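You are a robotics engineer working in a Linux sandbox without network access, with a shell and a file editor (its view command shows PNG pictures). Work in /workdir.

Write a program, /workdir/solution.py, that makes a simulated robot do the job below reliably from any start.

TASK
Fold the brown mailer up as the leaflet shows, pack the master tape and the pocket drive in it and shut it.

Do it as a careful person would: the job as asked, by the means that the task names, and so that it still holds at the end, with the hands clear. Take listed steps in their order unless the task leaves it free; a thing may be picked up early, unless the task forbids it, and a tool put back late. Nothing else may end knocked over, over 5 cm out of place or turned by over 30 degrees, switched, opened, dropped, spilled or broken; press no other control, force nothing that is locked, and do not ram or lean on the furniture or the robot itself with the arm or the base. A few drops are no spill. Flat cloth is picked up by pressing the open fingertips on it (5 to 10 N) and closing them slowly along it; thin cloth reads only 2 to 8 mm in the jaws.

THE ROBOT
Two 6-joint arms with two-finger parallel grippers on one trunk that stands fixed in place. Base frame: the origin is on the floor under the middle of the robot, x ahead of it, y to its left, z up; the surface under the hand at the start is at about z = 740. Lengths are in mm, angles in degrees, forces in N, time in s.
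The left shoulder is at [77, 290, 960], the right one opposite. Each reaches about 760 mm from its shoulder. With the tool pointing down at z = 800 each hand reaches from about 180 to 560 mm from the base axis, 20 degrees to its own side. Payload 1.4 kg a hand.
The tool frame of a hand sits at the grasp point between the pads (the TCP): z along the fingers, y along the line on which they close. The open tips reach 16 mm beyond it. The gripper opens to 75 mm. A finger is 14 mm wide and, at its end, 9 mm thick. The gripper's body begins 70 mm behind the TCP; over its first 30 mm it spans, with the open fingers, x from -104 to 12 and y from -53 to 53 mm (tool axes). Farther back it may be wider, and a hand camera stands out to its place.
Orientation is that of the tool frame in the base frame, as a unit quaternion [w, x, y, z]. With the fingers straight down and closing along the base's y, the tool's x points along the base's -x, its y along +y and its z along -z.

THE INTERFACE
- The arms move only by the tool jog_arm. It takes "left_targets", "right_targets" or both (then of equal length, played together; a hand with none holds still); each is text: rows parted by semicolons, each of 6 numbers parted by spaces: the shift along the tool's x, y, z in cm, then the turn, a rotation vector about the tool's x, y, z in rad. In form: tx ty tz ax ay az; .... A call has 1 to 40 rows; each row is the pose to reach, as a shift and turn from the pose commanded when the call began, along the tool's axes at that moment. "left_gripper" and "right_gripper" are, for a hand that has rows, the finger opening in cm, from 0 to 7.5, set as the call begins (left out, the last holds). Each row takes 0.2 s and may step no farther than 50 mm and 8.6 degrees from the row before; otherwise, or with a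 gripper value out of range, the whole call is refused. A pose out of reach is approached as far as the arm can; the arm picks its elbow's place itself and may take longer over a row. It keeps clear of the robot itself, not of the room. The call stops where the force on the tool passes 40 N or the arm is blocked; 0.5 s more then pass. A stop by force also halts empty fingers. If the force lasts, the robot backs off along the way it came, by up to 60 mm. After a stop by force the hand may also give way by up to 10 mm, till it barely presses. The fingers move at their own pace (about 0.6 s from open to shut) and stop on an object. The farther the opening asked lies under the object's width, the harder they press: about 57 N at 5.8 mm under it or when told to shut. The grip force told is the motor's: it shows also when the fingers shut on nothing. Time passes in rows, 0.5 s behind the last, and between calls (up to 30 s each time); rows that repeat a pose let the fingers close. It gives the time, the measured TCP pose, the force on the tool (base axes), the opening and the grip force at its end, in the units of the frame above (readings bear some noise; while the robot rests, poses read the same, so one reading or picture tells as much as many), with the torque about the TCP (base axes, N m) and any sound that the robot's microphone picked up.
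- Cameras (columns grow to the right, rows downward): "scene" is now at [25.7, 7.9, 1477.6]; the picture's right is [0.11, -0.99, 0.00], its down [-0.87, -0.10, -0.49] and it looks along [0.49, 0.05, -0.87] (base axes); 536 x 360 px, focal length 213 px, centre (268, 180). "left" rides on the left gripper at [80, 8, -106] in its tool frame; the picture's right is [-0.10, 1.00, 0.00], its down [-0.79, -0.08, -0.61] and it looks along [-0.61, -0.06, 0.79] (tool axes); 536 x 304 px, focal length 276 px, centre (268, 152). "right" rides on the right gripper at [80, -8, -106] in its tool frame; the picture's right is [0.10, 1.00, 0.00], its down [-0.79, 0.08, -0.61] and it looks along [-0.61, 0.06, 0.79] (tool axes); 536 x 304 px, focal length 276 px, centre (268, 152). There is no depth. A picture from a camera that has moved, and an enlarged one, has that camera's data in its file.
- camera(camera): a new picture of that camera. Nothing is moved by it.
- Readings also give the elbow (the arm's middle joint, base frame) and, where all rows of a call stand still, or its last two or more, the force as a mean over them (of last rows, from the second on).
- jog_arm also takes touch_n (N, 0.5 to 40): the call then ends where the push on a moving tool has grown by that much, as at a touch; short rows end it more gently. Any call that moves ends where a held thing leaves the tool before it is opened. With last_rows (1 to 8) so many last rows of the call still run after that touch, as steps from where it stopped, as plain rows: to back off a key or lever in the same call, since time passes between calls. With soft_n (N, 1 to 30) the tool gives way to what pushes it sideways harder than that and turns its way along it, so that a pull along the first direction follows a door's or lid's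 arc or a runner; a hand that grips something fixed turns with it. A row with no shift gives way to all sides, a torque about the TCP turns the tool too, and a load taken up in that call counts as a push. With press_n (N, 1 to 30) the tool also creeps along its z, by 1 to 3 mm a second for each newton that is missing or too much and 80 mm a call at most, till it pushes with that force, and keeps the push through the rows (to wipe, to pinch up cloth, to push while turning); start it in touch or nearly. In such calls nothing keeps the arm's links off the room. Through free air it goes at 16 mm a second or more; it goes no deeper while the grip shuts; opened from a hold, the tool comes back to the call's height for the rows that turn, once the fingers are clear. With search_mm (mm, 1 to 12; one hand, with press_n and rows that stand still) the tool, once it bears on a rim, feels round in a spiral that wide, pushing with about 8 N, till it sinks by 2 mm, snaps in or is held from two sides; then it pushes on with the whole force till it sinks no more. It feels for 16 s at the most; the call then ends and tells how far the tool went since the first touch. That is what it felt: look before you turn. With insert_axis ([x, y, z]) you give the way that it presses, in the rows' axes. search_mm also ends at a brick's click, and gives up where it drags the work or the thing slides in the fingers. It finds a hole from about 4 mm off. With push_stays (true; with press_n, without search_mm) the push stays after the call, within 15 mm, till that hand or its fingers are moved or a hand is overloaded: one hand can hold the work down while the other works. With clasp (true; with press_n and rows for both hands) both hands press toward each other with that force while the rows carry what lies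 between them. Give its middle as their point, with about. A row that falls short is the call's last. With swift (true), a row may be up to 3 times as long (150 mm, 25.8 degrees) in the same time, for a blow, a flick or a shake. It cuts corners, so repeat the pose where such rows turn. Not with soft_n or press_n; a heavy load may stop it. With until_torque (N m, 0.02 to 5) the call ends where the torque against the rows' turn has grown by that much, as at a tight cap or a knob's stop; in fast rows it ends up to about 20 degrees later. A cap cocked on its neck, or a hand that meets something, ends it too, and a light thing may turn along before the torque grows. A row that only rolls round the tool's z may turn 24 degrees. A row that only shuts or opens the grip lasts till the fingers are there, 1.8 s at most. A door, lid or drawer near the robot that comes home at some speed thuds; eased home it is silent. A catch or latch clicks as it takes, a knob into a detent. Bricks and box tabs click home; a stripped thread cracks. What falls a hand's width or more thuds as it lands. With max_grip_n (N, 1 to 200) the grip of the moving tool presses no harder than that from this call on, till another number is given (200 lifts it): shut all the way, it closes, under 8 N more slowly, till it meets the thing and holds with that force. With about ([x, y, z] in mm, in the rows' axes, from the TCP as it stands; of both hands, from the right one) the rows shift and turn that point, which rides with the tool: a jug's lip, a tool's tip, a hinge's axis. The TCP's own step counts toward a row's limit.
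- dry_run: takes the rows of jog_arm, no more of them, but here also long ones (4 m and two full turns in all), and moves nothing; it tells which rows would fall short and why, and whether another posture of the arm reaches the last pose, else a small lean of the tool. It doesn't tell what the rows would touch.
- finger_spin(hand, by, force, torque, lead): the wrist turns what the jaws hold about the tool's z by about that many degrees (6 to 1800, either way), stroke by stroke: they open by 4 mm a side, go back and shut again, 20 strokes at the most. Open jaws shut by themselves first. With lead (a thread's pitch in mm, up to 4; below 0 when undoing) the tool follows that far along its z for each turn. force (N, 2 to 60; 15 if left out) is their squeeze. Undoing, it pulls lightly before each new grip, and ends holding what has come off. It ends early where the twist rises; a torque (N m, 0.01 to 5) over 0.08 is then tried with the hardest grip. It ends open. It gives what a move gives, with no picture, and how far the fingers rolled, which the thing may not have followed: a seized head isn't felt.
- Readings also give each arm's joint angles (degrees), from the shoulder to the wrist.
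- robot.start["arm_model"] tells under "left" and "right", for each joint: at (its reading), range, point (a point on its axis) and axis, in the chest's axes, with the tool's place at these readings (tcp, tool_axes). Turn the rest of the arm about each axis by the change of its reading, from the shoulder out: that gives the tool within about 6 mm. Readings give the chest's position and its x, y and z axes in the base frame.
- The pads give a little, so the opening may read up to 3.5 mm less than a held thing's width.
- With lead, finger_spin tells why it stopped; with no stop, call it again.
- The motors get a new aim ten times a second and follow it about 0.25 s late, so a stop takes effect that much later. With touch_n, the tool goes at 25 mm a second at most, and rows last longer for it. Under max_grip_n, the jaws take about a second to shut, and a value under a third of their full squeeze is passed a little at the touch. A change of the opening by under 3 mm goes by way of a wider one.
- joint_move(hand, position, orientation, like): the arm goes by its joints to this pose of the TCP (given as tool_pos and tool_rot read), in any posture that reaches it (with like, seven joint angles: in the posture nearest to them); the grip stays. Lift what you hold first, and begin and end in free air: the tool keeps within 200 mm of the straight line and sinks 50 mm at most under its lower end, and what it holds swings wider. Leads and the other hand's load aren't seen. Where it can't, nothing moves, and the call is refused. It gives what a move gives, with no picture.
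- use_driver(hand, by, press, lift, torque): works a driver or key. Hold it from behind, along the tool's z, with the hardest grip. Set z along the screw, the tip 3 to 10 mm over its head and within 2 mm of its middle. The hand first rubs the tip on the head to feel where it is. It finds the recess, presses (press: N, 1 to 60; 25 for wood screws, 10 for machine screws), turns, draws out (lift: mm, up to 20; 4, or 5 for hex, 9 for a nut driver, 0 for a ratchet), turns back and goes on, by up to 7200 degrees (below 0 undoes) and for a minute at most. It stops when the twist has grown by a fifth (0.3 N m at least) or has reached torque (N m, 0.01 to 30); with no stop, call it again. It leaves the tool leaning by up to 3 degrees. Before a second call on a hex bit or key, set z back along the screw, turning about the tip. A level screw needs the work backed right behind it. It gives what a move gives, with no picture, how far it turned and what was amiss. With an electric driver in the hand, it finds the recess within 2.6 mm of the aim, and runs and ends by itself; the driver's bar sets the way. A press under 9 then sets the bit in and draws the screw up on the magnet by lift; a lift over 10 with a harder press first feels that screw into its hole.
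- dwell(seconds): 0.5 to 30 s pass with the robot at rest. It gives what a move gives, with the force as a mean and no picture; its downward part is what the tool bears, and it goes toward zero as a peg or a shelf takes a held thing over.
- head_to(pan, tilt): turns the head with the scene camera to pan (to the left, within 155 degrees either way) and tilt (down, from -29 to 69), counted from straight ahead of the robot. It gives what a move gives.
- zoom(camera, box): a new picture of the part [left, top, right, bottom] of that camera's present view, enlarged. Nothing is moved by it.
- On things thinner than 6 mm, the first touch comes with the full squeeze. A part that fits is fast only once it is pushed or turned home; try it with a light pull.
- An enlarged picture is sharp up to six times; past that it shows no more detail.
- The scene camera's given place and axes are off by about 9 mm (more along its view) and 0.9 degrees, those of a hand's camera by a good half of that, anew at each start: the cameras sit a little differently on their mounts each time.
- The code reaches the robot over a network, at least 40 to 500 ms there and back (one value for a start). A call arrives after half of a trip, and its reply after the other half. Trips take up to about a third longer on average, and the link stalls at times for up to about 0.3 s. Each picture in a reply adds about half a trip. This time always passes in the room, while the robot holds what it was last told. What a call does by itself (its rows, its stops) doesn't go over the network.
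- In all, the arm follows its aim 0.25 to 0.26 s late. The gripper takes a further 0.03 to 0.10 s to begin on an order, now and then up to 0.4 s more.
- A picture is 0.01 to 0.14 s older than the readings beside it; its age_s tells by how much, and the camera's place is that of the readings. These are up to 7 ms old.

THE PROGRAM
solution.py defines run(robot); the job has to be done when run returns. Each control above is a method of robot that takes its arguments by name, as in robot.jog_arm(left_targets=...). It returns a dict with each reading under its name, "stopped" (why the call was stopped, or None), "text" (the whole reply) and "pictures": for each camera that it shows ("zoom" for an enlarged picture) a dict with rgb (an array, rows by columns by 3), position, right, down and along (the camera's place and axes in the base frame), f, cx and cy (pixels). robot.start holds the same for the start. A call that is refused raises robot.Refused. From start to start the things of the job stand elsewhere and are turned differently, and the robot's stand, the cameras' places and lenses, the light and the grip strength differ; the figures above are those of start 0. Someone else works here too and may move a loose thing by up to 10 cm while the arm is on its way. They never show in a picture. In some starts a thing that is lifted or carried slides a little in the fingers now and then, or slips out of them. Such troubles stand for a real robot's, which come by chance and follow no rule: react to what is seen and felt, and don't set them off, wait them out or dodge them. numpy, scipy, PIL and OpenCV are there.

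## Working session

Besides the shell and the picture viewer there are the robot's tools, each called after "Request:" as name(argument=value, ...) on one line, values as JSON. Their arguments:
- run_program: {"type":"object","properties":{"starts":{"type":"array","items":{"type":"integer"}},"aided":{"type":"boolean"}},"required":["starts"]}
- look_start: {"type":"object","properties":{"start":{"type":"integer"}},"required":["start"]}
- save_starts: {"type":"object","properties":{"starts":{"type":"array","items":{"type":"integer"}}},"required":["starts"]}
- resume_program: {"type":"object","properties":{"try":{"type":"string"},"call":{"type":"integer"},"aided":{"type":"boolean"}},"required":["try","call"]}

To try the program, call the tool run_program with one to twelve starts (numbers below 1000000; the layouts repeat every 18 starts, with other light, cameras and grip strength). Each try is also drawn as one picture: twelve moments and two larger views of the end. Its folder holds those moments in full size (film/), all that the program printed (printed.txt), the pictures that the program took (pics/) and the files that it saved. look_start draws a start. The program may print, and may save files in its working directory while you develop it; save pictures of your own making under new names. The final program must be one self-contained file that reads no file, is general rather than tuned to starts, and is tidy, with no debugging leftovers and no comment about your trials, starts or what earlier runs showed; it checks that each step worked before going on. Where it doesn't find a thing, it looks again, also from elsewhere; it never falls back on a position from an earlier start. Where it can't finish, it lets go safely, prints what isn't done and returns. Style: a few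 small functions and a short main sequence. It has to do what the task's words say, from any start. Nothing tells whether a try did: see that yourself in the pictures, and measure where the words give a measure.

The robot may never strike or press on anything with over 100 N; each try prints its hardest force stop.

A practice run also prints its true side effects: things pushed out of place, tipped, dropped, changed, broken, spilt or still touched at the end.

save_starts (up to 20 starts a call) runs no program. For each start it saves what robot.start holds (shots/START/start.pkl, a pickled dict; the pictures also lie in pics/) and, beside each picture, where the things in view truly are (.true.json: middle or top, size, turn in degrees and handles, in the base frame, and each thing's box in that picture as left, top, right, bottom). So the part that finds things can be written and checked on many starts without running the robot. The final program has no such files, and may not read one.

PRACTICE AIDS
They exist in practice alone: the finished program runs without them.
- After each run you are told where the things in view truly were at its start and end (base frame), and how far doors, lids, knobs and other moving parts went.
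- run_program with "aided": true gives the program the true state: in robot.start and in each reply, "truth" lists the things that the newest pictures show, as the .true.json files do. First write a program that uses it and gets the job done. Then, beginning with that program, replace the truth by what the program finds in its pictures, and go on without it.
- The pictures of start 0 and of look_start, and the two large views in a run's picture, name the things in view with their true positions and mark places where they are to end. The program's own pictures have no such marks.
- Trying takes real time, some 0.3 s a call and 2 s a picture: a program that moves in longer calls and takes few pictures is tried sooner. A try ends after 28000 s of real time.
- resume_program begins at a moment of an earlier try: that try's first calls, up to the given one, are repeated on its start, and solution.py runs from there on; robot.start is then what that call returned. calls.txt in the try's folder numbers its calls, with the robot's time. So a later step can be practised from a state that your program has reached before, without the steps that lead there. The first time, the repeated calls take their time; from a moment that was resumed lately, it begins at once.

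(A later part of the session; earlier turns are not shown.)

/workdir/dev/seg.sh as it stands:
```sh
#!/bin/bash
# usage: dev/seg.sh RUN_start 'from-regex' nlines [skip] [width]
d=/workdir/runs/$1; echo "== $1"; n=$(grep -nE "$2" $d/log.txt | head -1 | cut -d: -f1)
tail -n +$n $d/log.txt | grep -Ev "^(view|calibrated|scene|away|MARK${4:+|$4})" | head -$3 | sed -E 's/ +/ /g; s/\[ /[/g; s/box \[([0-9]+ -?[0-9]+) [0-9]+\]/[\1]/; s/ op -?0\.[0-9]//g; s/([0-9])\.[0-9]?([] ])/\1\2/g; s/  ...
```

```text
truly, at the start (base frame, mm): brown mailer middle [320.0, -25.0, 741.0], turned -101.0 degrees; master tape middle [331.0, -332.0, 748.0], turned -162.0 degrees; brown mailer inside top [324.0, -26.0, 743.0], turned -101.0 degrees; pocket drive middle [508.0, -202.0, 750.0], turned 137.0 degrees; brown mailer front wall middle [240.0, -10.0, 741.0], turned to 0.0 degrees (shut 90.0, open 0.0); brown mailer left front ear middle [260.0, 91.0, 741.0], turned to -0.0 degrees (shut 90.0, open 0.0); brown mailer left outer wall middle [341.0, 87.0, 741.0], turned to -0.0 degrees (shut 90.0, open 0.0); brown mailer right front ear middle [222.0, -110.0, 741.0], turned to -0.0 degrees (shut 90.0, open 0.0); brown mailer back wall middle [401.0, -40.0, 742.0], turned to 0.0 degrees (shut 90.0, open 0.0); brown mailer left wall top middle [348.0, 120.0, 741.0], turned to 0.0 degrees (shut 90.0, open 0.0); brown mailer right outer wall middle [299.0, -137.0, 741.0], turned to -0.0 degrees (shut 90.0, open 0.0); brown mailer left back ear middle [418.0, 61.0, 741.0], turned to 0.0 degrees (shut 90.0, open 0.0); brown mailer left inner wall middle [354.0, 153.0, 741.0], turned to 0.0 degrees (shut 90.0, open 0.0); brown mailer right wall top middle [292.0, -170.0, 741.0], turned to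 -0.0 degrees (shut 90.0, open 0.0); brown mailer right back ear middle [380.0, -141.0, 742.0], turned to -0.0 degrees (shut 90.0, open 0.0); brown mailer right inner wall middle [286.0, -202.0, 741.0], turned to -0.0 degrees (shut 90.0, open 0.0)
truly, at the end (base frame, mm): brown mailer middle [389.0, 21.0, 741.0], turned -89.0 degrees; brown mailer inside top [393.0, 21.0, 743.0], turned -89.0 degrees; pocket drive middle [392.0, 20.0, 768.0], turned -90.0 degrees; brown mailer left wall top middle [387.0, 101.0, 803.0], turned to 79.2 degrees (shut 90.0, open 0.0); brown mailer left front ear middle [354.0, 100.0, 773.0], turned to 89.8 degrees (shut 90.0, open 0.0); brown mailer left outer wall middle [387.0, 104.0, 772.0], turned to 89.6 degrees (shut 90.0, open 0.0); brown mailer left inner wall middle [387.0, 97.0, 774.0], turned to 100.0 degrees (shut 90.0, open 0.0); brown mailer left lid wing middle [389.0, 89.0, 778.0], turned to 98.5 degrees (shut 90.0, open 0.0); brown mailer left back ear middle [416.0, 101.0, 770.0], turned to 89.5 degrees (shut 90.0, open 0.0); brown mailer right wall top middle [391.0, -59.0, 803.0], turned to 80.5 degrees (shut 90.0, open 0.0); green synth lead middle [328.0, 462.0, 743.0]; brown mailer right front ear middle [358.0, -60.0, 773.0], turned to 89.9 degrees (shut 90.0, open 0.0); green plug middle [423.0, 441.0, 746.0], turned -90.0 degrees; brown mailer right outer wall middle [391.0, -63.0, 772.0], turned to 89.6 degrees (shut 90.0, open 0.0); brown mailer right inner wall middle [391.0, -56.0, 774.0], turned to 98.7 degrees (shut 90.0, open 0.0); brown mailer right lid wing middle [392.0, -50.0, 778.0], turned to 92.4 degrees (shut 90.0, open 0.0)
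truly, parts that move: brown mailer front wall turns from 90 (shut) to 0 (open) degrees: 0 at the start, 0 to 144.9 on the way, 82 at the end; brown mailer left front ear turns from 90 (shut) to 0 (open) degrees: -0 at the start, -18.6 to 170 on the way, 89.8 at the end; brown mailer left outer wall turns from 90 (shut) to 0 (open) degrees: -0 at the start, -0.1 to 90.4 on the way, 89.6 at the end; brown mailer right front ear turns from 90 (shut) to 0 (open) degrees: -0 at the start, -18.6 to 167.1 on the way, 89.9 at the end; brown mailer back wall turns from 90 (shut) to 0 (open) degrees: 0 at the start, 0 to 91.3 on the way, 91 at the end; brown mailer left wall top turns from 90 (shut) to 0 (open) degrees: 0 at the start, -0.1 to 94.9 on the way, 79.2 at the end; brown mailer right outer wall turns from 90 (shut) to 0 (open) degrees: -0 at the start, -0.1 to 90.4 on the way, 89.6 at the end; brown mailer left back ear turns from 90 (shut) to 0 (open) degrees: 0 at the start, -1.9 to 133.3 on the way, 89.5 at the end

start 51: the program ran to its end; ended at 941 s after 378 calls; force stops 0; side effects: none; picture: runs/054_start51/film.png
truly, at the start (base frame, mm): brown mailer middle [367.0, 123.0, 742.0], turned -22.0 degrees; master tape middle [579.0, -128.0, 748.0], turned 136.0 degrees; brown mailer inside top [369.0, 127.0, 743.0], turned -22.0 degrees; pocket drive middle [557.0, 59.0, 751.0], turned -160.0 degrees; brown mailer back wall middle [398.0, 199.0, 741.0], turned to 0.0 degrees (shut 90.0, open 0.0); brown mailer left back ear middle [302.0, 236.0, 741.0], turned to 0.0 degrees (shut 90.0, open 0.0); brown mailer left outer wall middle [262.0, 165.0, 742.0], turned to -0.0 degrees (shut 90.0, open 0.0); brown mailer left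 wall top middle [230.0, 178.0, 741.0], turned to -0.0 degrees (shut 90.0, open 0.0); brown mailer front wall middle [337.0, 47.0, 742.0], turned to -0.0 degrees (shut 90.0, open 0.0); brown mailer lid middle [428.0, 274.0, 741.0], turned to -0.0 degrees (shut 90.0, open 0.0); brown mailer left lid wing middle [340.0, 309.0, 741.0], turned to 0.0 degrees (shut 90.0, open 0.0); brown mailer left front ear middle [242.0, 86.0, 742.0], turned to -0.0 degrees (shut 90.0, open 0.0); brown mailer right back ear middle [492.0, 160.0, 741.0], turned to 0.0 degrees (shut 90.0, open 0.0); brown mailer left inner wall middle [199.0, 190.0, 741.0], turned to -0.0 degrees (shut 90.0, open 0.0); brown mailer right outer wall middle [473.0, 81.0, 742.0], turned to 0.0 degrees (shut 90.0, open 0.0); brown mailer right lid wing middle [515.0, 239.0, 741.0], turned to 0.0 degrees (shut 90.0, open 0.0)
truly, at the end (base frame, mm): brown mailer middle [374.0, 31.0, 741.0], turned -89.0 degrees; master tape middle [376.0, 38.0, 751.0], turned -90.0 degrees; brown mailer inside top [378.0, 31.0, 743.0], turned -89.0 degrees; pocket drive middle [534.0, -204.0, 748.0], turned -156.0 degrees; brown mailer left lid wing middle [440.0, 126.0, 851.0], turned to -3.1 degrees (shut 90.0, open 0.0); brown mailer left wall top middle [373.0, 111.0, 803.0], turned to 79.1 degrees (shut 90.0, open 0.0); brown mailer left front ear middle [342.0, 110.0, 771.0], turned to 89.4 degrees (shut 90.0, open 0.0); brown mailer left outer wall middle [373.0, 114.0, 772.0], turned to 89.6 degrees (shut 90.0, open 0.0); brown mailer left inner wall middle [373.0, 107.0, 774.0], turned to 100.1 degrees (shut 90.0, open 0.0); brown mailer left back ear middle [406.0, 112.0, 773.0], turned to 89.4 degrees (shut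 90.0, open 0.0); brown mailer right lid wing middle [442.0, -62.0, 852.0], turned to 0.2 degrees (shut 90.0, open 0.0); brown mailer right wall top middle [376.0, -49.0, 803.0], turned to 80.1 degrees (shut 90.0, open 0.0); brown mailer right front ear middle [346.0, -50.0, 771.0], turned to 89.4 degrees (shut 90.0, open 0.0); brown mailer right outer wall middle [376.0, -53.0, 772.0], turned to 89.6 degrees (shut 90.0, open 0.0); brown mailer tuck flap middle [450.0, 32.0, 927.0], turned to -0.2 degrees (shut 90.0, open 0.0); brown mailer right inner wall middle [376.0, -46.0, 774.0], turned to 99.1 degrees (shut 90.0, open 0.0)
truly, parts that move: brown mailer back wall turns from 90 (shut) to 0 (open) degrees: 0 at the start, -0.4 to 90.1 on the way, 82.4 at the end; brown mailer left back ear turns from 90 (shut) to 0 (open) degrees: 0 at the start, -1.1 to 147.8 on the way, 89.4 at the end; brown mailer left outer wall turns from 90 (shut) to 0 (open) degrees: -0 at the start, -0 to 90.6 on the way, 89.6 at the end; brown mailer left wall top turns from 90 (shut) to 0 (open) degrees: -0 at the start, -0 to 92.6 on the way, 79.1 at the end; brown mailer front wall turns from 90 (shut) to 0 (open) degrees: -0 at the start, -0 to 145 on the way, 87.6 at the end; brown mailer lid turns from 90 (shut) to 0 (open) degrees: -0 at the start, -1.3 to 9.5 on the way, 0.1 at the end; brown mailer left lid wing turns from 90 (shut) to 0 (open) degrees: 0 at the start, -24.7 to 54.8 on the way, -3.1 at the end; brown mailer left front ear turns from 90 (shut) to 0 (open) degrees: -0 at the start, -18.7 to 170.3 on the way, 89.4 at the end

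start 52: the program ran to its end; ended at 902 s after 403 calls; force stops 0; side effects: none; picture: runs/054_start52/film.png
truly, at the start (base frame, mm): brown mailer middle [254.0, -24.0, 742.0], turned -53.0 degrees; master tape middle [483.0, -112.0, 748.0], turned -152.0 degrees; brown mailer inside top [257.0, -22.0, 743.0], turned -53.0 degrees; pocket drive middle [316.0, -208.0, 750.0], turned 95.0 degrees; brown mailer back wall middle [319.0, 25.0, 742.0], turned to -0.0 degrees (shut 90.0, open 0.0); brown mailer left back ear middle [256.0, 106.0, 742.0], turned to 0.0 degrees (shut 90.0, open 0.0); brown mailer left outer wall middle [185.0, 67.0, 742.0], turned to -0.0 degrees (shut 90.0, open 0.0); brown mailer lid middle [383.0, 74.0, 742.0], turned to 0.0 degrees (shut 90.0, open 0.0); brown mailer left lid wing middle [326.0, 149.0, 742.0], turned to 0.0 degrees (shut 90.0, open 0.0); brown mailer front wall middle [189.0, -74.0, 742.0], turned to 0.0 degrees (shut 90.0, open 0.0); brown mailer right back ear middle [380.0, -57.0, 742.0], turned to -0.0 degrees (shut 90.0, open 0.0); brown mailer right outer wall middle [323.0, -115.0, 742.0], turned to -0.0 degrees (shut 90.0, open 0.0); brown mailer right lid wing middle [440.0, -1.0, 742.0], turned to -0.0 degrees (shut 90.0, open 0.0); brown mailer tuck flap middle [444.0, 120.0, 741.0], turned to 0.0 degrees (shut 90.0, open 0.0); brown mailer right front ear middle [252.0, -155.0, 742.0], turned to -0.0 degrees (shut 90.0, open 0.0); brown mailer right wall top middle [343.0, -142.0, 741.0], turned to 0.0 degrees (shut 90.0, open 0.0)
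truly, at the end (base frame, mm): brown mailer middle [377.0, 23.0, 741.0], turned -90.0 degrees; master tape middle [384.0, 26.0, 751.0], turned -89.0 degrees; brown mailer left wall top middle [377.0, 104.0, 803.0], turned to 78.5 degrees (shut 90.0, open 0.0); brown mailer left front ear middle [344.0, 103.0, 773.0], turned to 89.9 degrees (shut 90.0, open 0.0); brown mailer left outer wall middle [377.0, 107.0, 772.0], turned to 89.7 degrees (shut 90.0, open 0.0); brown mailer left inner wall middle [377.0, 100.0, 774.0], turned to 100.7 degrees (shut 90.0, open 0.0); brown mailer left lid wing middle [378.0, 92.0, 778.0], turned to 98.8 degrees (shut 90.0, open 0.0); green plug middle [323.0, 441.0, 746.0], turned -90.0 degrees; brown mailer left back ear middle [405.0, 104.0, 770.0], turned to 89.5 degrees (shut 90.0, open 0.0); brown mailer right wall top middle [378.0, -57.0, 803.0], turned to 79.3 degrees (shut 90.0, open 0.0); brown mailer right front ear middle [345.0, -57.0, 773.0], turned to 89.9 degrees (shut 90.0, open 0.0); brown mailer right outer wall middle [378.0, -60.0, 772.0], turned to 89.6 degrees (shut 90.0, open 0.0); green synth lead middle [228.0, 462.0, 743.0]; green plug middle [323.0, 483.0, 746.0], turned -90.0 degrees; brown mailer right inner wall middle [378.0, -53.0, 774.0], turned to 99.9 degrees (shut 90.0, open 0.0); brown mailer right lid wing middle [379.0, -45.0, 778.0], turned to 98.5 degrees (shut 90.0, open 0.0)
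truly, parts that move: brown mailer back wall turns from 90 (shut) to 0 (open) degrees: -0 at the start, -0.5 to 91.3 on the way, 91.3 at the end; brown mailer left back ear turns from 90 (shut) to 0 (open) degrees: 0 at the start, -1.8 to 132.9 on the way, 89.5 at the end; brown mailer left outer wall turns from 90 (shut) to 0 (open) degrees: -0 at the start, -0.1 to 90.4 on the way, 89.7 at the end; brown mailer lid turns from 90 (shut) to 0 (open) degrees: 0 at the start, -4.3 to 91.4 on the way, 91.4 at the end; brown mailer left lid wing turns from 90 (shut) to 0 (open) degrees: 0 at the start, -21.8 to 168.1 on the way, 98.8 at the end; brown mailer front wall turns from 90 (shut) to 0 (open) degrees: 0 at the start, 0 to 142.8 on the way, 81.8 at the end; brown mailer right back ear turns from 90 (shut) to 0 (open) degrees: -0 at the start, -1.8 to 144.8 on the way, 89.5 at the end; brown mailer right outer wall turns from 90 (shut) to 0 (open) degrees: -0 at the start, -0.1 to 90.4 on the way, 89.6 at the end

start 138: the program ran to its end; ended at 755 s after 356 calls; force stops 0; side effects: none; picture: runs/054_start138/film.png
truly, at the start (base frame, mm): brown mailer middle [378.0, 2.0, 741.0], turned -80.0 degrees; master tape middle [363.0, -278.0, 748.0], turned -73.0 degrees; brown mailer inside top [382.0, 3.0, 743.0], turned -80.0 degrees; pocket drive middle [552.0, -222.0, 748.0], turned 9.0 degrees; green synth lead middle [378.0, 412.0, 743.0]; red synth lead middle [378.0, 501.0, 743.0]; brown mailer right inner wall middle [410.0, -176.0, 741.0], turned to -0.0 degrees (shut 90.0, open 0.0); brown mailer right front ear middle [317.0, -113.0, 741.0], turned to -0.0 degrees (shut 90.0, open 0.0); green plug middle [473.0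, 391.0, 746.0], turned -90.0 degrees; brown mailer right wall top middle [404.0, -143.0, 741.0], turned to -0.0 degrees (shut 90.0, open 0.0); green plug middle [473.0, 433.0, 746.0], turned -90.0 degrees; red plug middle [473.0, 480.0, 746.0], turned -90.0 degrees; brown mailer right outer wall middle [398.0, -110.0, 741.0], turned to -0.0 degrees (shut 90.0, open 0.0); red plug middle [473.0, 522.0, 746.0], turned -90.0 degrees; brown mailer left inner wall middle [346.0, 180.0, 741.0], turned to -0.0 degrees (shut 90.0, open 0.0); white plug middle [474.0, 569.0, 746.0], turned -90.0 degrees
truly, at the end (base frame, mm): brown mailer middle [389.0, 15.0, 741.0], turned -89.0 degrees; brown mailer inside top [393.0, 15.0, 743.0], turned -89.0 degrees; brown mailer left wall top middle [387.0, 95.0, 803.0], turned to 78.7 degrees (shut 90.0, open 0.0); brown mailer left front ear middle [354.0, 94.0, 773.0], turned to 89.9 degrees (shut 90.0, open 0.0); green synth lead middle [378.0, 412.0, 743.0]; brown mailer left outer wall middle [387.0, 99.0, 772.0], turned to 89.7 degrees (shut 90.0, open 0.0); brown mailer left inner wall middle [387.0, 92.0, 774.0], turned to 100.4 degrees (shut 90.0, open 0.0); brown mailer right wall top middle [391.0, -65.0, 803.0], turned to 80.5 degrees (shut 90.0, open 0.0); brown mailer left lid wing middle [389.0, 84.0, 778.0], turned to 98.5 degrees (shut 90.0, open 0.0); brown mailer left back ear middle [416.0, 96.0, 770.0], turned to 89.5 degrees (shut 90.0, open 0.0); brown mailer right front ear middle [358.0, -66.0, 773.0], turned to 89.9 degrees (shut 90.0, open 0.0); brown mailer right outer wall middle [391.0, -68.0, 772.0], turned to 89.6 degrees (shut 90.0, open 0.0); green plug middle [473.0, 391.0, 746.0], turned -90.0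 degrees; brown mailer right inner wall middle [391.0, -61.0, 774.0], turned to 98.7 degrees (shut 90.0, open 0.0); brown mailer right lid wing middle [392.0, -54.0, 778.0], turned to 98.1 degrees (shut 90.0, open 0.0); brown mailer right back ear middle [419.0, -64.0, 770.0], turned to 89.5 degrees (shut 90.0, open 0.0)
truly, parts that move: brown mailer right inner wall turns from 90 (shut) to 0 (open) degrees: -0 at the start, -0.1 to 110.9 on the way, 98.7 at the end; brown mailer right front ear turns from 90 (shut) to 0 (open) degrees: -0 at the start, -20.8 to 169.8 on the way, 89.9 at the end; brown mailer right wall top turns from 90 (shut) to 0 (open) degrees: -0 at the start, -0.4 to 98 on the way, 80.5 at the end; brown mailer right outer wall turns from 90 (shut) to 0 (open) degrees: -0 at the start, -0.1 to 90.4 on the way, 89.6 at the end; brown mailer left inner wall turns from 90 (shut) to 0 (open) degrees: -0 at the start, -0 to 111.6 on the way, 100.4 at the end; brown mailer left wall top turns from 90 (shut) to 0 (open) degrees: -0 at the start, -0 to 94 on the way, 78.7 at the end; brown mailer left outer wall turns from 90 (shut) to 0 (open) degrees: -0 at the start, -0.1 to 90.7 on the way, 89.7 at the end; brown mailer left back ear turns from 90 (shut) to 0 (open) degrees: 0 at the start, -0.6 to 150.2 on the way, 89.5 at the end
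```

```bash
cd /workdir; for d in runs/054_start*; do echo == $d; grep -E '^(FAILED|GAVE|DONE|end)|leant|passed its limit' $d/log.txt | sed -E 's/ +/ /g; s/ (R|L) \[.*//' | cut -c1-150; done
```

```text
== runs/054_start138
end #355 t=753 box [389 15 741] -89/0 fw=82? bw=91? l=91? tf=88? llw=98 rlw=98?
DONE
== runs/054_start37
FAILED the tuck flap slipped from the fingers #369 t=953 box [352 38 756] -97/16
GAVE UP Failed the mailer is not to be made out
== runs/054_start38
FAILED the mailer is not to be made out #372 t=904 box [344 43 759] -98/19
FAILED the tuck flap slipped from the fingers #389 t=960 box [332 -1 756] -85/16
FAILED the tuck flap slipped from the fingers #401 t=989 box [338 -16 756] -86/16
FAILED the tuck flap slipped from the fingers #419 t=1036 box [312 -18 742] -80/0
FAILED the tuck flap slipped from the fingers #437 t=1073 box [283 -16 743] -76/2
GAVE UP Failed could not tuck the lid in
== runs/054_start39
FAILED the tuck flap slipped from the fingers #471 t=1025 box [390 15 742] -92/1
end #497 t=1088 box [396 9 741] -93/0 fw=82? bw=91? l=91? tf=88? llw=98 rlw=98
DONE
== runs/054_start41
FAILED the tuck flap slipped from the fingers #364 t=772 box [382 19 742] -89/1
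FAILED the tuck flap slipped from the fingers #375 t=792 box [384 14 743] -91/2
end #401 t=850 box [387 11 741] -92/0 fw=82? bw=90? l=92? tf=87? llw=100 rlw=97
DONE
== runs/054_start43
end #376 t=839 box [385 13 741] -93/0 fw=82? bw=91? l=91? tf=88? llw=99 rlw=100?
DONE
== runs/054_start44
end #394 t=834 box [385 19 741] -90/0 fw=90? bw=91? l=92? tf=88? llw=100 rlw=98?
DONE
== runs/054_start45
FAILED the tuck flap slipped from the fingers #366 t=805 box [388 15 744] -88/2
end #402 t=898 box [389 13 741] -88/0 fw=89? bw=91? l=92? tf=88? llw=101 rlw=100
DONE
== runs/054_start47
end #403 t=880 box [381 25 741] -91/0 fw=90? bw=91? l=92? tf=88? llw=99 rlw=96
DONE
== runs/054_start49
end #376 t=892 box [389 21 741] -89/0 fw=82? bw=91? l=92? tf=88? llw=98 rlw=92
DONE
== runs/054_start51
GAVE UP Failed could not pack the pocket drive
== runs/054_start52
FAILED the right wall is caught #212 t=505 box [373 21 742] -91/0
end #402 t=901 box [377 23 741] -90/0 fw=82? bw=91? l=91? tf=88? llw=99 rlw=98?
DONE
```

```bash
cd /workdir; for s in 37 38 39 41; do dev/seg.sh 054_start$s '^MARK wings' 17 '^(saw)' 175; done
```

```text
== 054_start37
push 1 #365 [382 25] -92/1 bw=84 l=-3 tf=63 R [18 50 167] F [-1 -1 -6 ] op 54.0
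push 2 #366 [373 28] -92/16 bw=84 l=-4 tf=63 R [15 81 156] F [-1 -4 -7] op 54.0
straddle #367 [352 38] -97/16 bw=83 l=-4 tf=65 R [25 44 115] F [0 -0 -0] op 47.1
look #368 fit 0.59 box [365 36 740] -97 err [13 -1] -0 tilt 16 fw=84(86) bw=90(83) l=6(-4) tf=108(65) rlw=94(89) llw=99(98) 
look #369 fit 0.66 box [365 37 740] -97 err [13 -0] -0 tilt 16 fw=84(86) bw=92(83) tf=52(65) rlw=94(89) llw=99(98) 
FAILED the tuck flap slipped from the fingers #369 [352 38] -97/16 R [30 66 115] F [0 -0 -0] op 47 L [-224 -86 188] F [-0 -0 1] op 51.6
STOPPED stopped in row 9 (right hand): the held thing left the tool; the commanded pose is now the measured one
look #378 fit 0.00 box [383 22 740] -103 err [74 232] 41 tilt 0 fw=84(86) bw=92(82) l=60(-1) tf=52(59) rlw=94(83) llw=99(98) 
look #379 fit 0.25 box [417 -84 740] -137 err [108 125] 7 tilt 0 fw=84(86?) bw=92(82) l=56(-1) tf=52(59) rlw=94(83) llw=99(98) 
look #383 fit 0.00 box [353 38 740] -97 err [44 248] 47 tilt 0 fw=84(86?) bw=92(82) l=52(-1) tf=52(59) rlw=94(83) llw=99(98) 
look #384 fit 0.26 box [416 -85 740] -137 err [107 124] 8 tilt 0 fw=84(86?) bw=92(82) l=56(-1) tf=52(59) rlw=94(83) llw=99(98) 
look #388 fit 0.00 box [342 48 740] -106 err [33 258] 38 tilt 0 fw=84(86?) bw=92(82) l=56(-1) tf=52(59) rlw=94(83) llw=99(98) 
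look #389 fit 0.27 box [417 -85 740] -137 err [108 124] 8 tilt 0 fw=84(86?) bw=92(82) l=56(-1) tf=52(59) rlw=94(83) llw=99(98) 
look #393 fit 0.00 box [342 48 740] -88 err [33 258] 56 tilt 0 fw=84(86?) bw=92(82) l=60(-1) tf=52(59) rlw=94(83) llw=99(98) 
look #394 fit 0.26 box [417 -85 740] -136 err [108 124] 8 tilt 0 fw=84(86?) bw=92(82) l=56(-1) tf=52(59) rlw=95(83) llw=99(98) 
GAVE UP Failed the mailer is not to be made out
== 054_start38
push 1 #368 [386 26] -91/1 bw=83 l=-3 tf=64 R [20 53 165] F [-1 -1 -5] op 54.2
push 2 #369 [388 26] -91/12 bw=82 l=-4 tf=64 R [19 83 158] F [-2 -4 -8] op 54.3
straddle #370 [344 43] -98/19 bw=82 l=-3 tf=42 R [24 52 120] F [-0 -1 -1] op 31.5
look #371 fit 0.52 box [361 43 740] -97 err [17 0] 0 tilt 19 fw=83(85) bw=89(82) l=19(-3) tf=76(42) rlw=96(102) llw=106(100) 
look #372 fit 0.54 box [360 43 740] -97 err [16 0] 0 tilt 19 fw=82(85) bw=91(82) tf=116(42) rlw=97(102) llw=104(100) 
FAILED the mailer is not to be made out #372 [344 43] -98/19 R [24 52 120] F [-0 -1 -1] op 31 L [-242 -77 189] F [-0 0 0] op 52.2
look #378 fit 0.53 box [384 40 740] -96 err [46 -3] 1 tilt 0 fw=82(85) bw=91(82?) l=25(1) tf=70(59) rlw=93(100) llw=107(100) 
look #379 fit 0.75 box [339 44 740] -97 err [1 0] 0 tilt 0 fw=82(85) bw=90(82?) l=36(1) tf=66(59) rlw=90(100) llw=107(100) 
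push 1 #382 [325 -5] -87/2 bw=82 l=4 tf=116 R [25 -20 134] F [-1 4 -3] op 54.3
push 2 #383 [333 -2] -85/21 bw=82 l=28 tf=116 R [18 -5 129] F [-6 6 -9] op 54.0
straddle #384 [332 -2] -85/20 bw=82 l=27 tf=116 R [17 2 131] F [-4 5 -8 ] op 35.5
look #388 fit 0.18 box [343 19 740] -85 err [11 20] -0 tilt 16 fw=82(85) bw=88(82) l=57(17) tf=52(116) rlw=90(100) llw=107(100) 
look #389 fit 0.73 box [345 4 740] -85 err [13 5] 0 tilt 16 fw=83(85) bw=90(82) l=62(17) tf=60(116) rlw=89(100) llw=107(100) 
FAILED the tuck flap slipped from the fingers #389 [332 -1] -85/16 R [-25 -0 138] F [-1 0 -1] op 32 L [-266 -11 190] F [-0 -0 -0] LIMIT {'left': (8, [5, 34, 63, 88, 40, -89])}
look #395 fit 0.84 box [342 -14 740] -85 err [1 4 ] 0 tilt 0 fw=82(85?) bw=89(82?) l=24(10?) tf=62(73) rlw=89(100) llw=104(100) 
push 1 #397 [341 -18] -86/0 bw=82 l=14 tf=74 R [19 19 154] F [-0 -0 -3] op 54.6
push 2 #398 [343 -18] -86/16 bw=82 l=14 tf=74 R [18 64 151] F [-1 -2 -5] op 54.7
== 054_start39
carried #460 [389 15] -92/1 L [-26 -50 36] F [-0 -0 0] op 2.5
look #466 fit 0.93 box [387 21 741] -91 err [-1 6] 1 tilt 0 fw=88(89?) bw=82(82?) tf=55(57) rlw=97(98) llw=98(98) 
push 1 #468 [389 15] -92/0 bw=82 l=4 tf=104 R [26 55 147] F [-0 0 -1] op 53.8
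push 2 #469 [389 15] -92/0 bw=82 l=4 tf=116 R [22 54 133] F [-0 0 -3] op 54.0
straddle #470 [390 15] -92/1 bw=82 l=6 tf=116 R [23 51 134] F [-0 1 -4] op 44.8
look #471 fit 0.84 box [388 21 741] -91 err [-2 6] 0 tilt 1 fw=90(89) bw=82(82) l=9(6) tf=90(116) rlw=98(98) llw=97(98) 
FAILED the tuck flap slipped from the fingers #471 [390 15] -92/1 R [23 50 134] F [-0 1 -4] op 44 L [-246 -83 191] F [0 0 -0] op 44.9
look #477 fit 0.86 box [388 16 741] -93 err [-2 6] 0 tilt 0 fw=88(89?) bw=83(82?) tf=90(72?) rlw=97(98) llw=97(98) 
push 1 #479 [391 10] -94/0 bw=82 l=4 tf=105 R [25 55 147] F [-0 -0 -1] op 54.1
push 2 #480 [391 10] -94/0 bw=82 l=4 tf=116 R [23 53 132] F [-0 0 -3] op 54.1
straddle #481 [392 11] -93/0 bw=82 l=4 tf=116 R [23 50 134] F [-1 1 -4] op 44.7
look #482 fit 0.91 box [390 17 741] -92 err [-1 6] 0 tilt 0 fw=88(89) bw=82(82) tf=121(116) rlw=97(98) llw=97(98) 
free #483 [392 11] -93/0 bw=82 l=5 tf=116 llw=98 rlw=98 R [24 49 134] F [0 -0 -6] op 44.6
lid 24 #484 [392 11] -93/0 fw=89 bw=91 l=18 tf=116 llw=98 rlw=98 R [23 12 125] F [-0 0 -7] op 41.7
lid 48 #485 [395 12] -93/0 fw=89 bw=91 l=43 tf=116 llw=98 rlw=98 R [23 -8 104] F [-0 1 -5] op 41.6
lid 58 #486 [397 12] -93/0 fw=89 bw=91 l=53 tf=116 llw=98 rlw=98 R [23 -14 92] F [-1 1 -4] op 41.3
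lid 70 #487 [399 12] -92/0 fw=89 bw=91 l=65 tf=116 llw=98 rlw=98 R [23 -18 77] F [-1 2 -4] op 41.1
== 054_start41
push 1 #361 [381 19] -89/0 bw=83 l=3 tf=108 R [22 56 149] F [0 0 -2 ] op 54.2
push 2 #362 [381 19] -89/0 bw=83 l=5 tf=116 R [21 52 137] F [-1 1 -4] op 54.3
straddle #363 [382 19] -89/1 bw=82 l=7 tf=116 R [21 49 139] F [-1 1 -5] op 41.4
look #364 fit 0.84 box [380 18 740] -88 err [-1 -0] 0 tilt 1 fw=85(86) bw=84(82) tf=50(116) rlw=96(98) llw=99(100) 
FAILED the tuck flap slipped from the fingers #364 [382 19] -89/1 R [22 48 139] F [-1 1 -5] op 41 L [-252 -64 188] F [-0 -0 1 ] op 51.7
look #370 fit 0.87 box [381 12 740] -91 err [-1 -1] -0 tilt 0 fw=84(86?) bw=83(82?) tf=51(69?) rlw=96(97) llw=100(100) 
push 1 #372 [383 14] -91/0 bw=82 l=4 tf=106 R [23 56 150] F [-0 0 -2] op 54.2
push 2 #373 [383 14] -91/0 bw=82 l=5 tf=116 R [22 53 136] F [-1 1 -4] op 54.6
straddle #374 [384 14] -91/2 bw=82 l=7 tf=116 R [22 51 139] F [-1 1 -5] op 42.0
look #375 fit 0.84 box [383 12 740] -91 err [-0 -1] -0 tilt 2 fw=86(86) bw=85(82) tf=80(116) rlw=96(97) llw=100(100) 
FAILED the tuck flap slipped from the fingers #375 [384 14] -91/2 R [22 50 139] F [-1 1 -5] op 42 L [-255 -79 189] F [-0 0 0] op 51.7
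look #381 fit 0.86 box [383 10 740] -92 err [-2 -1] -0 tilt 0 fw=84(86?) bw=83(82?) tf=81(69?) rlw=96(97) llw=100(100) 
push 1 #383 [385 12] -92/0 bw=82 l=4 tf=107 R [24 56 149] F [-0 0 -2] op 54.0
push 2 #384 [385 12] -92/0 bw=82 l=5 tf=116 R [23 53 136] F [-1 1 -4] op 54.0
straddle #385 [385 12] -92/2 bw=82 l=7 tf=116 R [22 51 138] F [-1 2 -5] op 43.0
look #386 fit 0.89 box [384 11 740] -92 err [-0 -1 ] -0 tilt 2 fw=86(86) bw=82(82) tf=120(116) rlw=96(97) llw=100(100) 
free #387 [385 12] -92/0 bw=82 l=5 tf=116 llw=100 rlw=97 R [23 48 139 ] F [-0 -0 -7 ] op 42.9
```

```bash
cd /workdir; for s in 138 43 44 45 47 49 52; do dev/seg.sh 054_start$s '^MARK wings' 40 '^(saw|lid 24|lid 48|lid 58|free|firm)' 150 | sed -E 's/ (llw|rlw)=[-0-9?()]+//g; s/ #[0-9]+//; s/box \[[^]]*\] -?[0-9]+ //'; done
```

```text
== 054_start138
push 1 [391 17] -88/0 bw=83 l=5 tf=106 R [23 55 150] F [-0 0 -2] op 54.1
push 2 [391 17] -88/0 bw=83 l=5 tf=116 R [22 51 137 ] F [-1 1 -4] op 54.1
straddle [392 17] -88/2 bw=82 l=6 tf=116 R [21 49 139] F [-1 1 -5] op 40.9
look fit 0.92 err [-0 -1 ] 0 tilt 2 fw=85(85) bw=84(82) tf=120(116) 
lid 70 [396 20] -87/0 fw=85 bw=90 l=70 tf=116 R [19 -24 79] F [-0 1 -3] op 38.3
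open [391 16] -89/0 fw=82 bw=91 l=75 tf=108 R [23 -30 71] F [2 -2 -0] op 45.3
home [389 15] -89/0 fw=82 bw=91 l=91 tf=88 R [30 -42 68] F [-1 -0 -10] op 48.0
tucked [389 15] -89/0 fw=82 bw=91 l=91 tf=88 R [30 -44 135] F [1 0 1] op 48.5
look fit 0.89 err [-1 -0] 0 tilt 0 fw=87(82?) bw=92(91?) l=90(91?) tf=88(88?) 
look fit 0.91 err [-1 -0] 0 tilt 0 fw=87(82?) bw=92(91?) l=89(91?) tf=87(88?) 
end [389 15] -89/0 fw=82? bw=91? l=91? tf=88?
DONE
== 054_start43
push 1 [388 16] -92/0 bw=84 l=4 tf=102 R [25 55 149] F [-0 -0 -2 ] op 54.3
push 2 [388 16] -92/0 bw=84 l=4 tf=116 R [22 53 133] F [-1 1 -3] op 54.4
straddle [389 17] -92/0 bw=82 l=5 tf=116 R [22 51 136] F [-1 1 -4] op 41.1
look fit 0.92 err [0 4] -0 tilt 0 fw=87(87) bw=84(82) tf=122(116) 
lid 70 [393 19] -91/0 fw=87 bw=91 l=69 tf=116 R [21 -21 76] F [0 0 -1] op 37.9
open [387 14] -94/0 fw=82 bw=91 l=72 tf=105 R [24 -27 71] F [2 -2 -1 ] op 47.6
home [385 13] -93/0 fw=82 bw=91 l=91 tf=88 R [34 -41 66] F [-2 -0 -10] op 47.1
tucked [385 13] -93/0 fw=82 bw=91 l=91 tf=88 R [35 -41 132] F [0 0 1] op 47.5
look fit 0.93 err [0 5] -0 tilt 0 fw=88(82?) bw=90(91?) l=92(91?) tf=83(88?) 
look fit 0.85 err [0 5] -0 tilt 0 fw=88(82?) bw=90(91?) l=92(91?) tf=83(88?) 
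end [385 13] -93/0 fw=82? bw=91? l=91? tf=88?
DONE
== 054_start44
push 1 [377 20] -89/0 bw=82 l=6 tf=107 R [23 46 146] F [0 0 -1] op 54.2
push 2 [377 20] -89/0 bw=82 l=6 tf=116 R [23 45 133] F [-1 1 -3] op 54.6
straddle [380 21] -89/0 bw=82 l=6 tf=116 R [21 46 134] F [-1 1 -4] op 47.9
look fit 0.92 err [4 -1] -0 tilt 0 fw=84(86) bw=84(82) tf=118(116) 
lid 70 [386 23] -88/0 fw=84 bw=91 l=69 tf=116 R [20 -21 75] F [-1 1 -4 ] op 43.4
open [385 21] -89/0 fw=82 bw=91 l=72 tf=106 R [21 -23 74] F [1 -1 -3] op 48.0
home [383 20] -89/0 fw=82 bw=91 l=91 tf=88 R [30 -39 68] F [-2 -0 -11] op 47.7
tucked [383 20] -89/0 fw=82 bw=91 l=91 tf=88 R [30 -41 135] F [1 0 1] op 48.1
look fit 0.95 err [4 -1] 0 tilt 0 fw=81(82?) bw=92(91?) l=90(91?) tf=85(88?) 
upright [385 19] -90/0 fw=90 bw=91 l=92 tf=88 R [-10 -19 64] F [-1 -0 -12] L [-20 -57 47] F [0 3 -0]
shut [385 19] -90/0 fw=90 bw=91 l=92 tf=88 R [-9 -20 131] F [0 -0 0]
look fit 0.92 err [4 -1] -0 tilt 0 fw=86(90?) bw=91(91?) l=91(92?) tf=85(88?) 
look fit 0.92 err [4 -1] 0 tilt 0 fw=86(90?) bw=91(91?) l=90(92?) tf=85(88?) 
end [385 19] -90/0 fw=90? bw=91? l=92? tf=88?
DONE
== 054_start45
push 1 [388 15] -88/0 bw=84 l=3 tf=105 R [22 52 149] F [-0 0 -2 ] op 54.2
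push 2 [388 15] -88/0 bw=84 l=4 tf=116 R [22 50 135] F [-1 1 -4] op 54.5
straddle [388 15] -88/2 bw=84 l=6 tf=116 R [21 47 137] F [-1 2 -4] op 41.6
look fit 0.86 err [-1 -0] 0 tilt 2 fw=85(85) bw=83(84) l=10(6) tf=89(116) 
FAILED the tuck flap slipped from the fingers [388 15] -88/2 R [21 45 137] F [-1 2 -4] op 41 L [-258 -66 189] F [-0 0 0] op 51.5
look fit 0.89 err [-3 -0] 0 tilt 0 fw=83(85?) bw=85(84?) tf=88(70) 
push 1 [388 15] -88/0 bw=84 l=4 tf=104 R [23 51 150] F [-0 0 -2] op 53.6
push 2 [388 15] -88/0 bw=84 l=4 tf=116 R [23 48 134] F [-1 1 -4] op 53.7
straddle [388 15] -88/1 bw=83 l=5 tf=116 R [22 46 136] F [-1 2 -4] op 44.3
look fit 0.91 err [-2 0] 0 tilt 1 fw=84(85) bw=85(83) tf=118(116) 
lid 70 [392 17] -87/0 fw=84 bw=91 l=69 tf=116 R [21 -24 74] F [-0 2 -3] op 41.1
open [390 15] -88/0 fw=82 bw=91 l=71 tf=106 R [21 -27 74 ] F [2 -2 -2] op 48.0
home [387 13] -87/0 fw=82 bw=91 l=91 tf=88 R [31 -40 66] F [-1 -0 -10] op 47.9
tucked [387 13] -87/0 fw=82 bw=91 l=91 tf=88 R [31 -42 134] F [1 -0 0] op 48.1
look fit 0.94 err [-3 1] -0 tilt 0 fw=82(82?) bw=92(91?) l=90(91?) tf=85(88?) 
upright [389 13] -88/0 fw=89 bw=91 l=92 tf=88 R [-10 -22 62] F [-0 0 -11] L [-20 -60 47] F [3 5 -3]
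shut [389 13] -88/0 fw=89 bw=91 l=92 tf=88 R [-9 -23 128] F [0 -0 1]
look fit 0.88 err [-4 1] 0 tilt 0 fw=86(89?) bw=91(91?) l=94(92?) tf=85(88?) 
look fit 0.90 err [-4 1] 0 tilt 0 fw=86(89?) bw=91(91?) l=93(92?) tf=85(88?) 
end [389 13] -88/0 fw=89? bw=91? l=92? tf=88?
DONE
== 054_start47
push 1 [381 27] -92/0 bw=83 l=4 tf=108 R [24 48 146] F [-0 0 -1] op 54.5
push 2 [381 27] -92/0 bw=83 l=4 tf=116 R [23 47 134] F [-1 1 -4] op 54.6
straddle [381 27] -91/1 bw=82 l=6 tf=116 R [23 46 136 ] F [-1 1 -4] op 46.2
look fit 0.90 err [3 -4] -0 tilt 1 fw=82(85) bw=84(82) l=6(6) tf=104(116) 
lid 70 [385 29] -91/0 fw=85 bw=88 l=71 tf=116 R [21 -22 78] F [-0 1 -2] op 39.8
open [383 27] -92/0 fw=82 bw=91 l=73 tf=105 R [23 -26 73] F [3 -2 -1] op 47.9
home [380 26] -90/0 fw=82 bw=91 l=92 tf=88 R [33 -40 68] F [-1 -0 -10] op 47.6
tucked [380 26] -90/0 fw=82 bw=91 l=92 tf=88 R [34 -40 135] F [1 -0 1 ] op 47.7
look fit 0.96 err [3 -3] -0 tilt 0 fw=81(82?) bw=92(91?) l=89(92?) tf=87(88?) 
upright [381 25] -91/0 fw=90 bw=91 l=92 tf=88 R [-9 -20 64] F [-0 -0 -12] L [-20 -60 47] F [2 5 -4 ]
shut [381 25] -91/0 fw=90 bw=91 l=92 tf=88 R [-8 -22 130] F [0 -0 1 ]
look fit 0.95 err [2 -2] 0 tilt 0 fw=85(90?) bw=93(91?) l=88(92?) tf=88(88?) 
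look fit 0.95 err [2 -1] 0 tilt 0 fw=85(90?) bw=94(91?) l=88(92?) tf=88(88?) 
end [381 25] -91/0 fw=90? bw=91? l=92? tf=88?
DONE
== 054_start49
carried [385 21] -91/2 L [-25 -49 41] F [-0 -0 0] op 2.3
look fit 0.90 err [1 -0] 0 tilt 0 fw=87(89?) bw=85(84?) tf=61(53) 
push 1 [386 21] -91/0 bw=84 l=6 tf=105 R [22 49 149] F [0 0 -2 ] op 54.5
push 2 [386 21] -91/0 bw=84 l=6 tf=116 R [21 48 135] F [-1 1 -4] op 54.7
straddle [387 22] -90/0 bw=82 l=7 tf=116 R [21 47 137] F [-1 1 -5 ] op 42.5
look fit 0.96 err [2 -1] -0 tilt 0 fw=85(89) bw=85(82) l=4(7) tf=114(116) 
lid 70 [392 23] -90/0 fw=89 bw=91 l=66 tf=116 R [19 -22 82] F [-0 1 -3] op 40.2
open [391 22] -89/0 fw=82 bw=91 l=69 tf=102 R [20 -25 78] F [2 -2 -2] op 48.0
home [389 21] -89/0 fw=82 bw=91 l=92 tf=88 R [31 -43 68] F [-2 -0 -10] op 47.6
tucked [389 21] -89/0 fw=82 bw=91 l=92 tf=88 R [31 -45 136] F [1 0 0] op 47.8
look fit 0.97 err [2 -0] 0 tilt 0 fw=87(82?) bw=92(91?) l=89(92?) tf=88(88?) 
look fit 0.95 err [2 -0] 0 tilt 0 fw=87(82?) bw=92(91?) l=89(92?) tf=86(88?) 
end [389 21] -89/0 fw=82? bw=91? l=92? tf=88?
DONE
== 054_start52
push 1 [376 25] -91/0 bw=83 l=3 tf=108 R [24 54 147] F [0 0 -2 ] op 53.9
push 2 [376 25] -91/0 bw=83 l=4 tf=116 R [22 51 136] F [-1 1 -4] op 53.8
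straddle [376 25] -91/2 bw=82 l=5 tf=116 R [22 51 138 ] F [-1 1 -5 ] op 43.1
look fit 0.87 err [6 -1 ] -0 tilt 2 fw=86(87) bw=81(82) l=6(5) tf=105(116) 
lid 70 [381 27] -90/0 fw=87 bw=89 l=65 tf=116 R [21 -19 84 ] F [-1 2 -4] op 39.1
open [379 24] -90/0 fw=82 bw=91 l=72 tf=102 R [25 -27 73] F [2 -1 -1] op 47.5
home [377 23] -90/0 fw=82 bw=91 l=91 tf=88 R [34 -38 67] F [-1 -1 -9] op 47.4
tucked [377 23] -90/0 fw=82 bw=91 l=91 tf=88 R [35 -40 135] F [0 0 0] op 47.6
look fit 0.87 err [5 1] -0 tilt 0 fw=86(82?) bw=90(91?) l=95(91?) tf=88(88?) 
look fit 0.83 err [5 1] 0 tilt 0 fw=87(82?) bw=90(91?) l=94(91?) tf=88(88?) 
end [377 23] -90/0 fw=82? bw=91? l=91? tf=88?
DONE
```

```bash
cd /workdir; dev/seg.sh 054_start51 '^MARK tray' 60 '^(look)' 170
```

```text
== 054_start51
saw #277 master tape 0.85 [566 -217 740] 133 err [3 -6] -1 tilt 0
saw #277 pocket drive 0.68 [648 -125 740] -170 err [7 -8] -3 tilt 0
saw #279 master tape 0.08 [359 23 743] 92 err [-203 234 ] -42 tilt 0
saw #281 master tape 0.85 [566 -217 740] 133 err [3 -6] -1 tilt 0
saw #284 master tape 0.79 [568 -216 740] 133 err [5 -5] -1 tilt 0
table #285 [376 31] -89/0 R [240 184 -0] F [-0 -0 -4] op 74.7
gripped #287 [376 31] -89/0 R [239 184 4] F [-0 0 0] op 56.6
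lowered #289 [376 31] -89/0 l=1? fw=88 R [-0 3 16 ] F [-0 0 -0] op 56.6
saw #295 master tape 0.71 [382 31 743] -90 err [6 -6] -0 tilt 0
saw #296 pocket drive 0.03 [359 53 760] -90 err [-281 170] 77 tilt 0
saw #298 pocket drive 0.68 [648 -125 740] -170 err [7 -8] -3 tilt 0
slid pocket drive #302 [374 31] -89/0 R [238 157 16] F [1 -2 -6]
saw #306 pocket drive 0.03 [359 53 760] -90 err [-174 257] 66 tilt 0
saw #308 pocket drive 0.69 [539 -210 740] -156 err [5 -6] 0 tilt 0
slid pocket drive #312 [374 31] -89/0 R [236 155 16] F [-1 0 -7]
saw #316 pocket drive 0.03 [359 53 760] -90 err [-174 257 ] 66 tilt 0
saw #318 pocket drive 0.69 [539 -210 740] -156 err [5 -6] 0 tilt 0
slid pocket drive #322 [374 31] -89/0 R [236 155 16] F [-1 0 -7]
saw #326 pocket drive 0.03 [359 53 760] -90 err [-174 257] 66 tilt 0
saw #328 pocket drive 0.69 [539 -210 740] -156 err [5 -6] 0 tilt 0
slid pocket drive #332 [374 31] -89/0 R [236 156 16] F [-1 0 -7]
saw #336 pocket drive 0.03 [359 53 760] -90 err [-174 257] 66 tilt 0
saw #338 pocket drive 0.69 [539 -210 740] -156 err [5 -6] 0 tilt 0
slid pocket drive #342 [374 31] -89/0 R [236 154 16] F [-1 1 -7]
saw #346 pocket drive 0.03 [359 53 760] -90 err [-174 257] 66 tilt 0
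saw #348 pocket drive 0.69 [539 -210 740] -156 err [5 -6] 0 tilt 0
slid pocket drive #352 [374 31] -89/0 R [236 155 16] F [-1 0 -7]
saw #356 pocket drive 0.03 [359 53 760] -90 err [-174 257] 66 tilt 0
saw #358 pocket drive 0.69 [539 -210 740] -156 err [5 -6] 0 tilt 0
slid pocket drive #362 [374 31] -89/0 R [236 155 16] F [-1 0 -7]
saw #366 pocket drive 0.03 [359 53 760] -90 err [-174 257] 66 tilt 0
saw #368 pocket drive 0.69 [539 -210 740] -156 err [5 -6] 0 tilt 0
slid pocket drive #372 [374 31] -89/0 R [236 154 16] F [-1 1 -7]
saw #376 pocket drive 0.03 [359 53 760] -90 err [-174 257] 66 tilt 0
GAVE UP Failed could not pack the pocket drive
```

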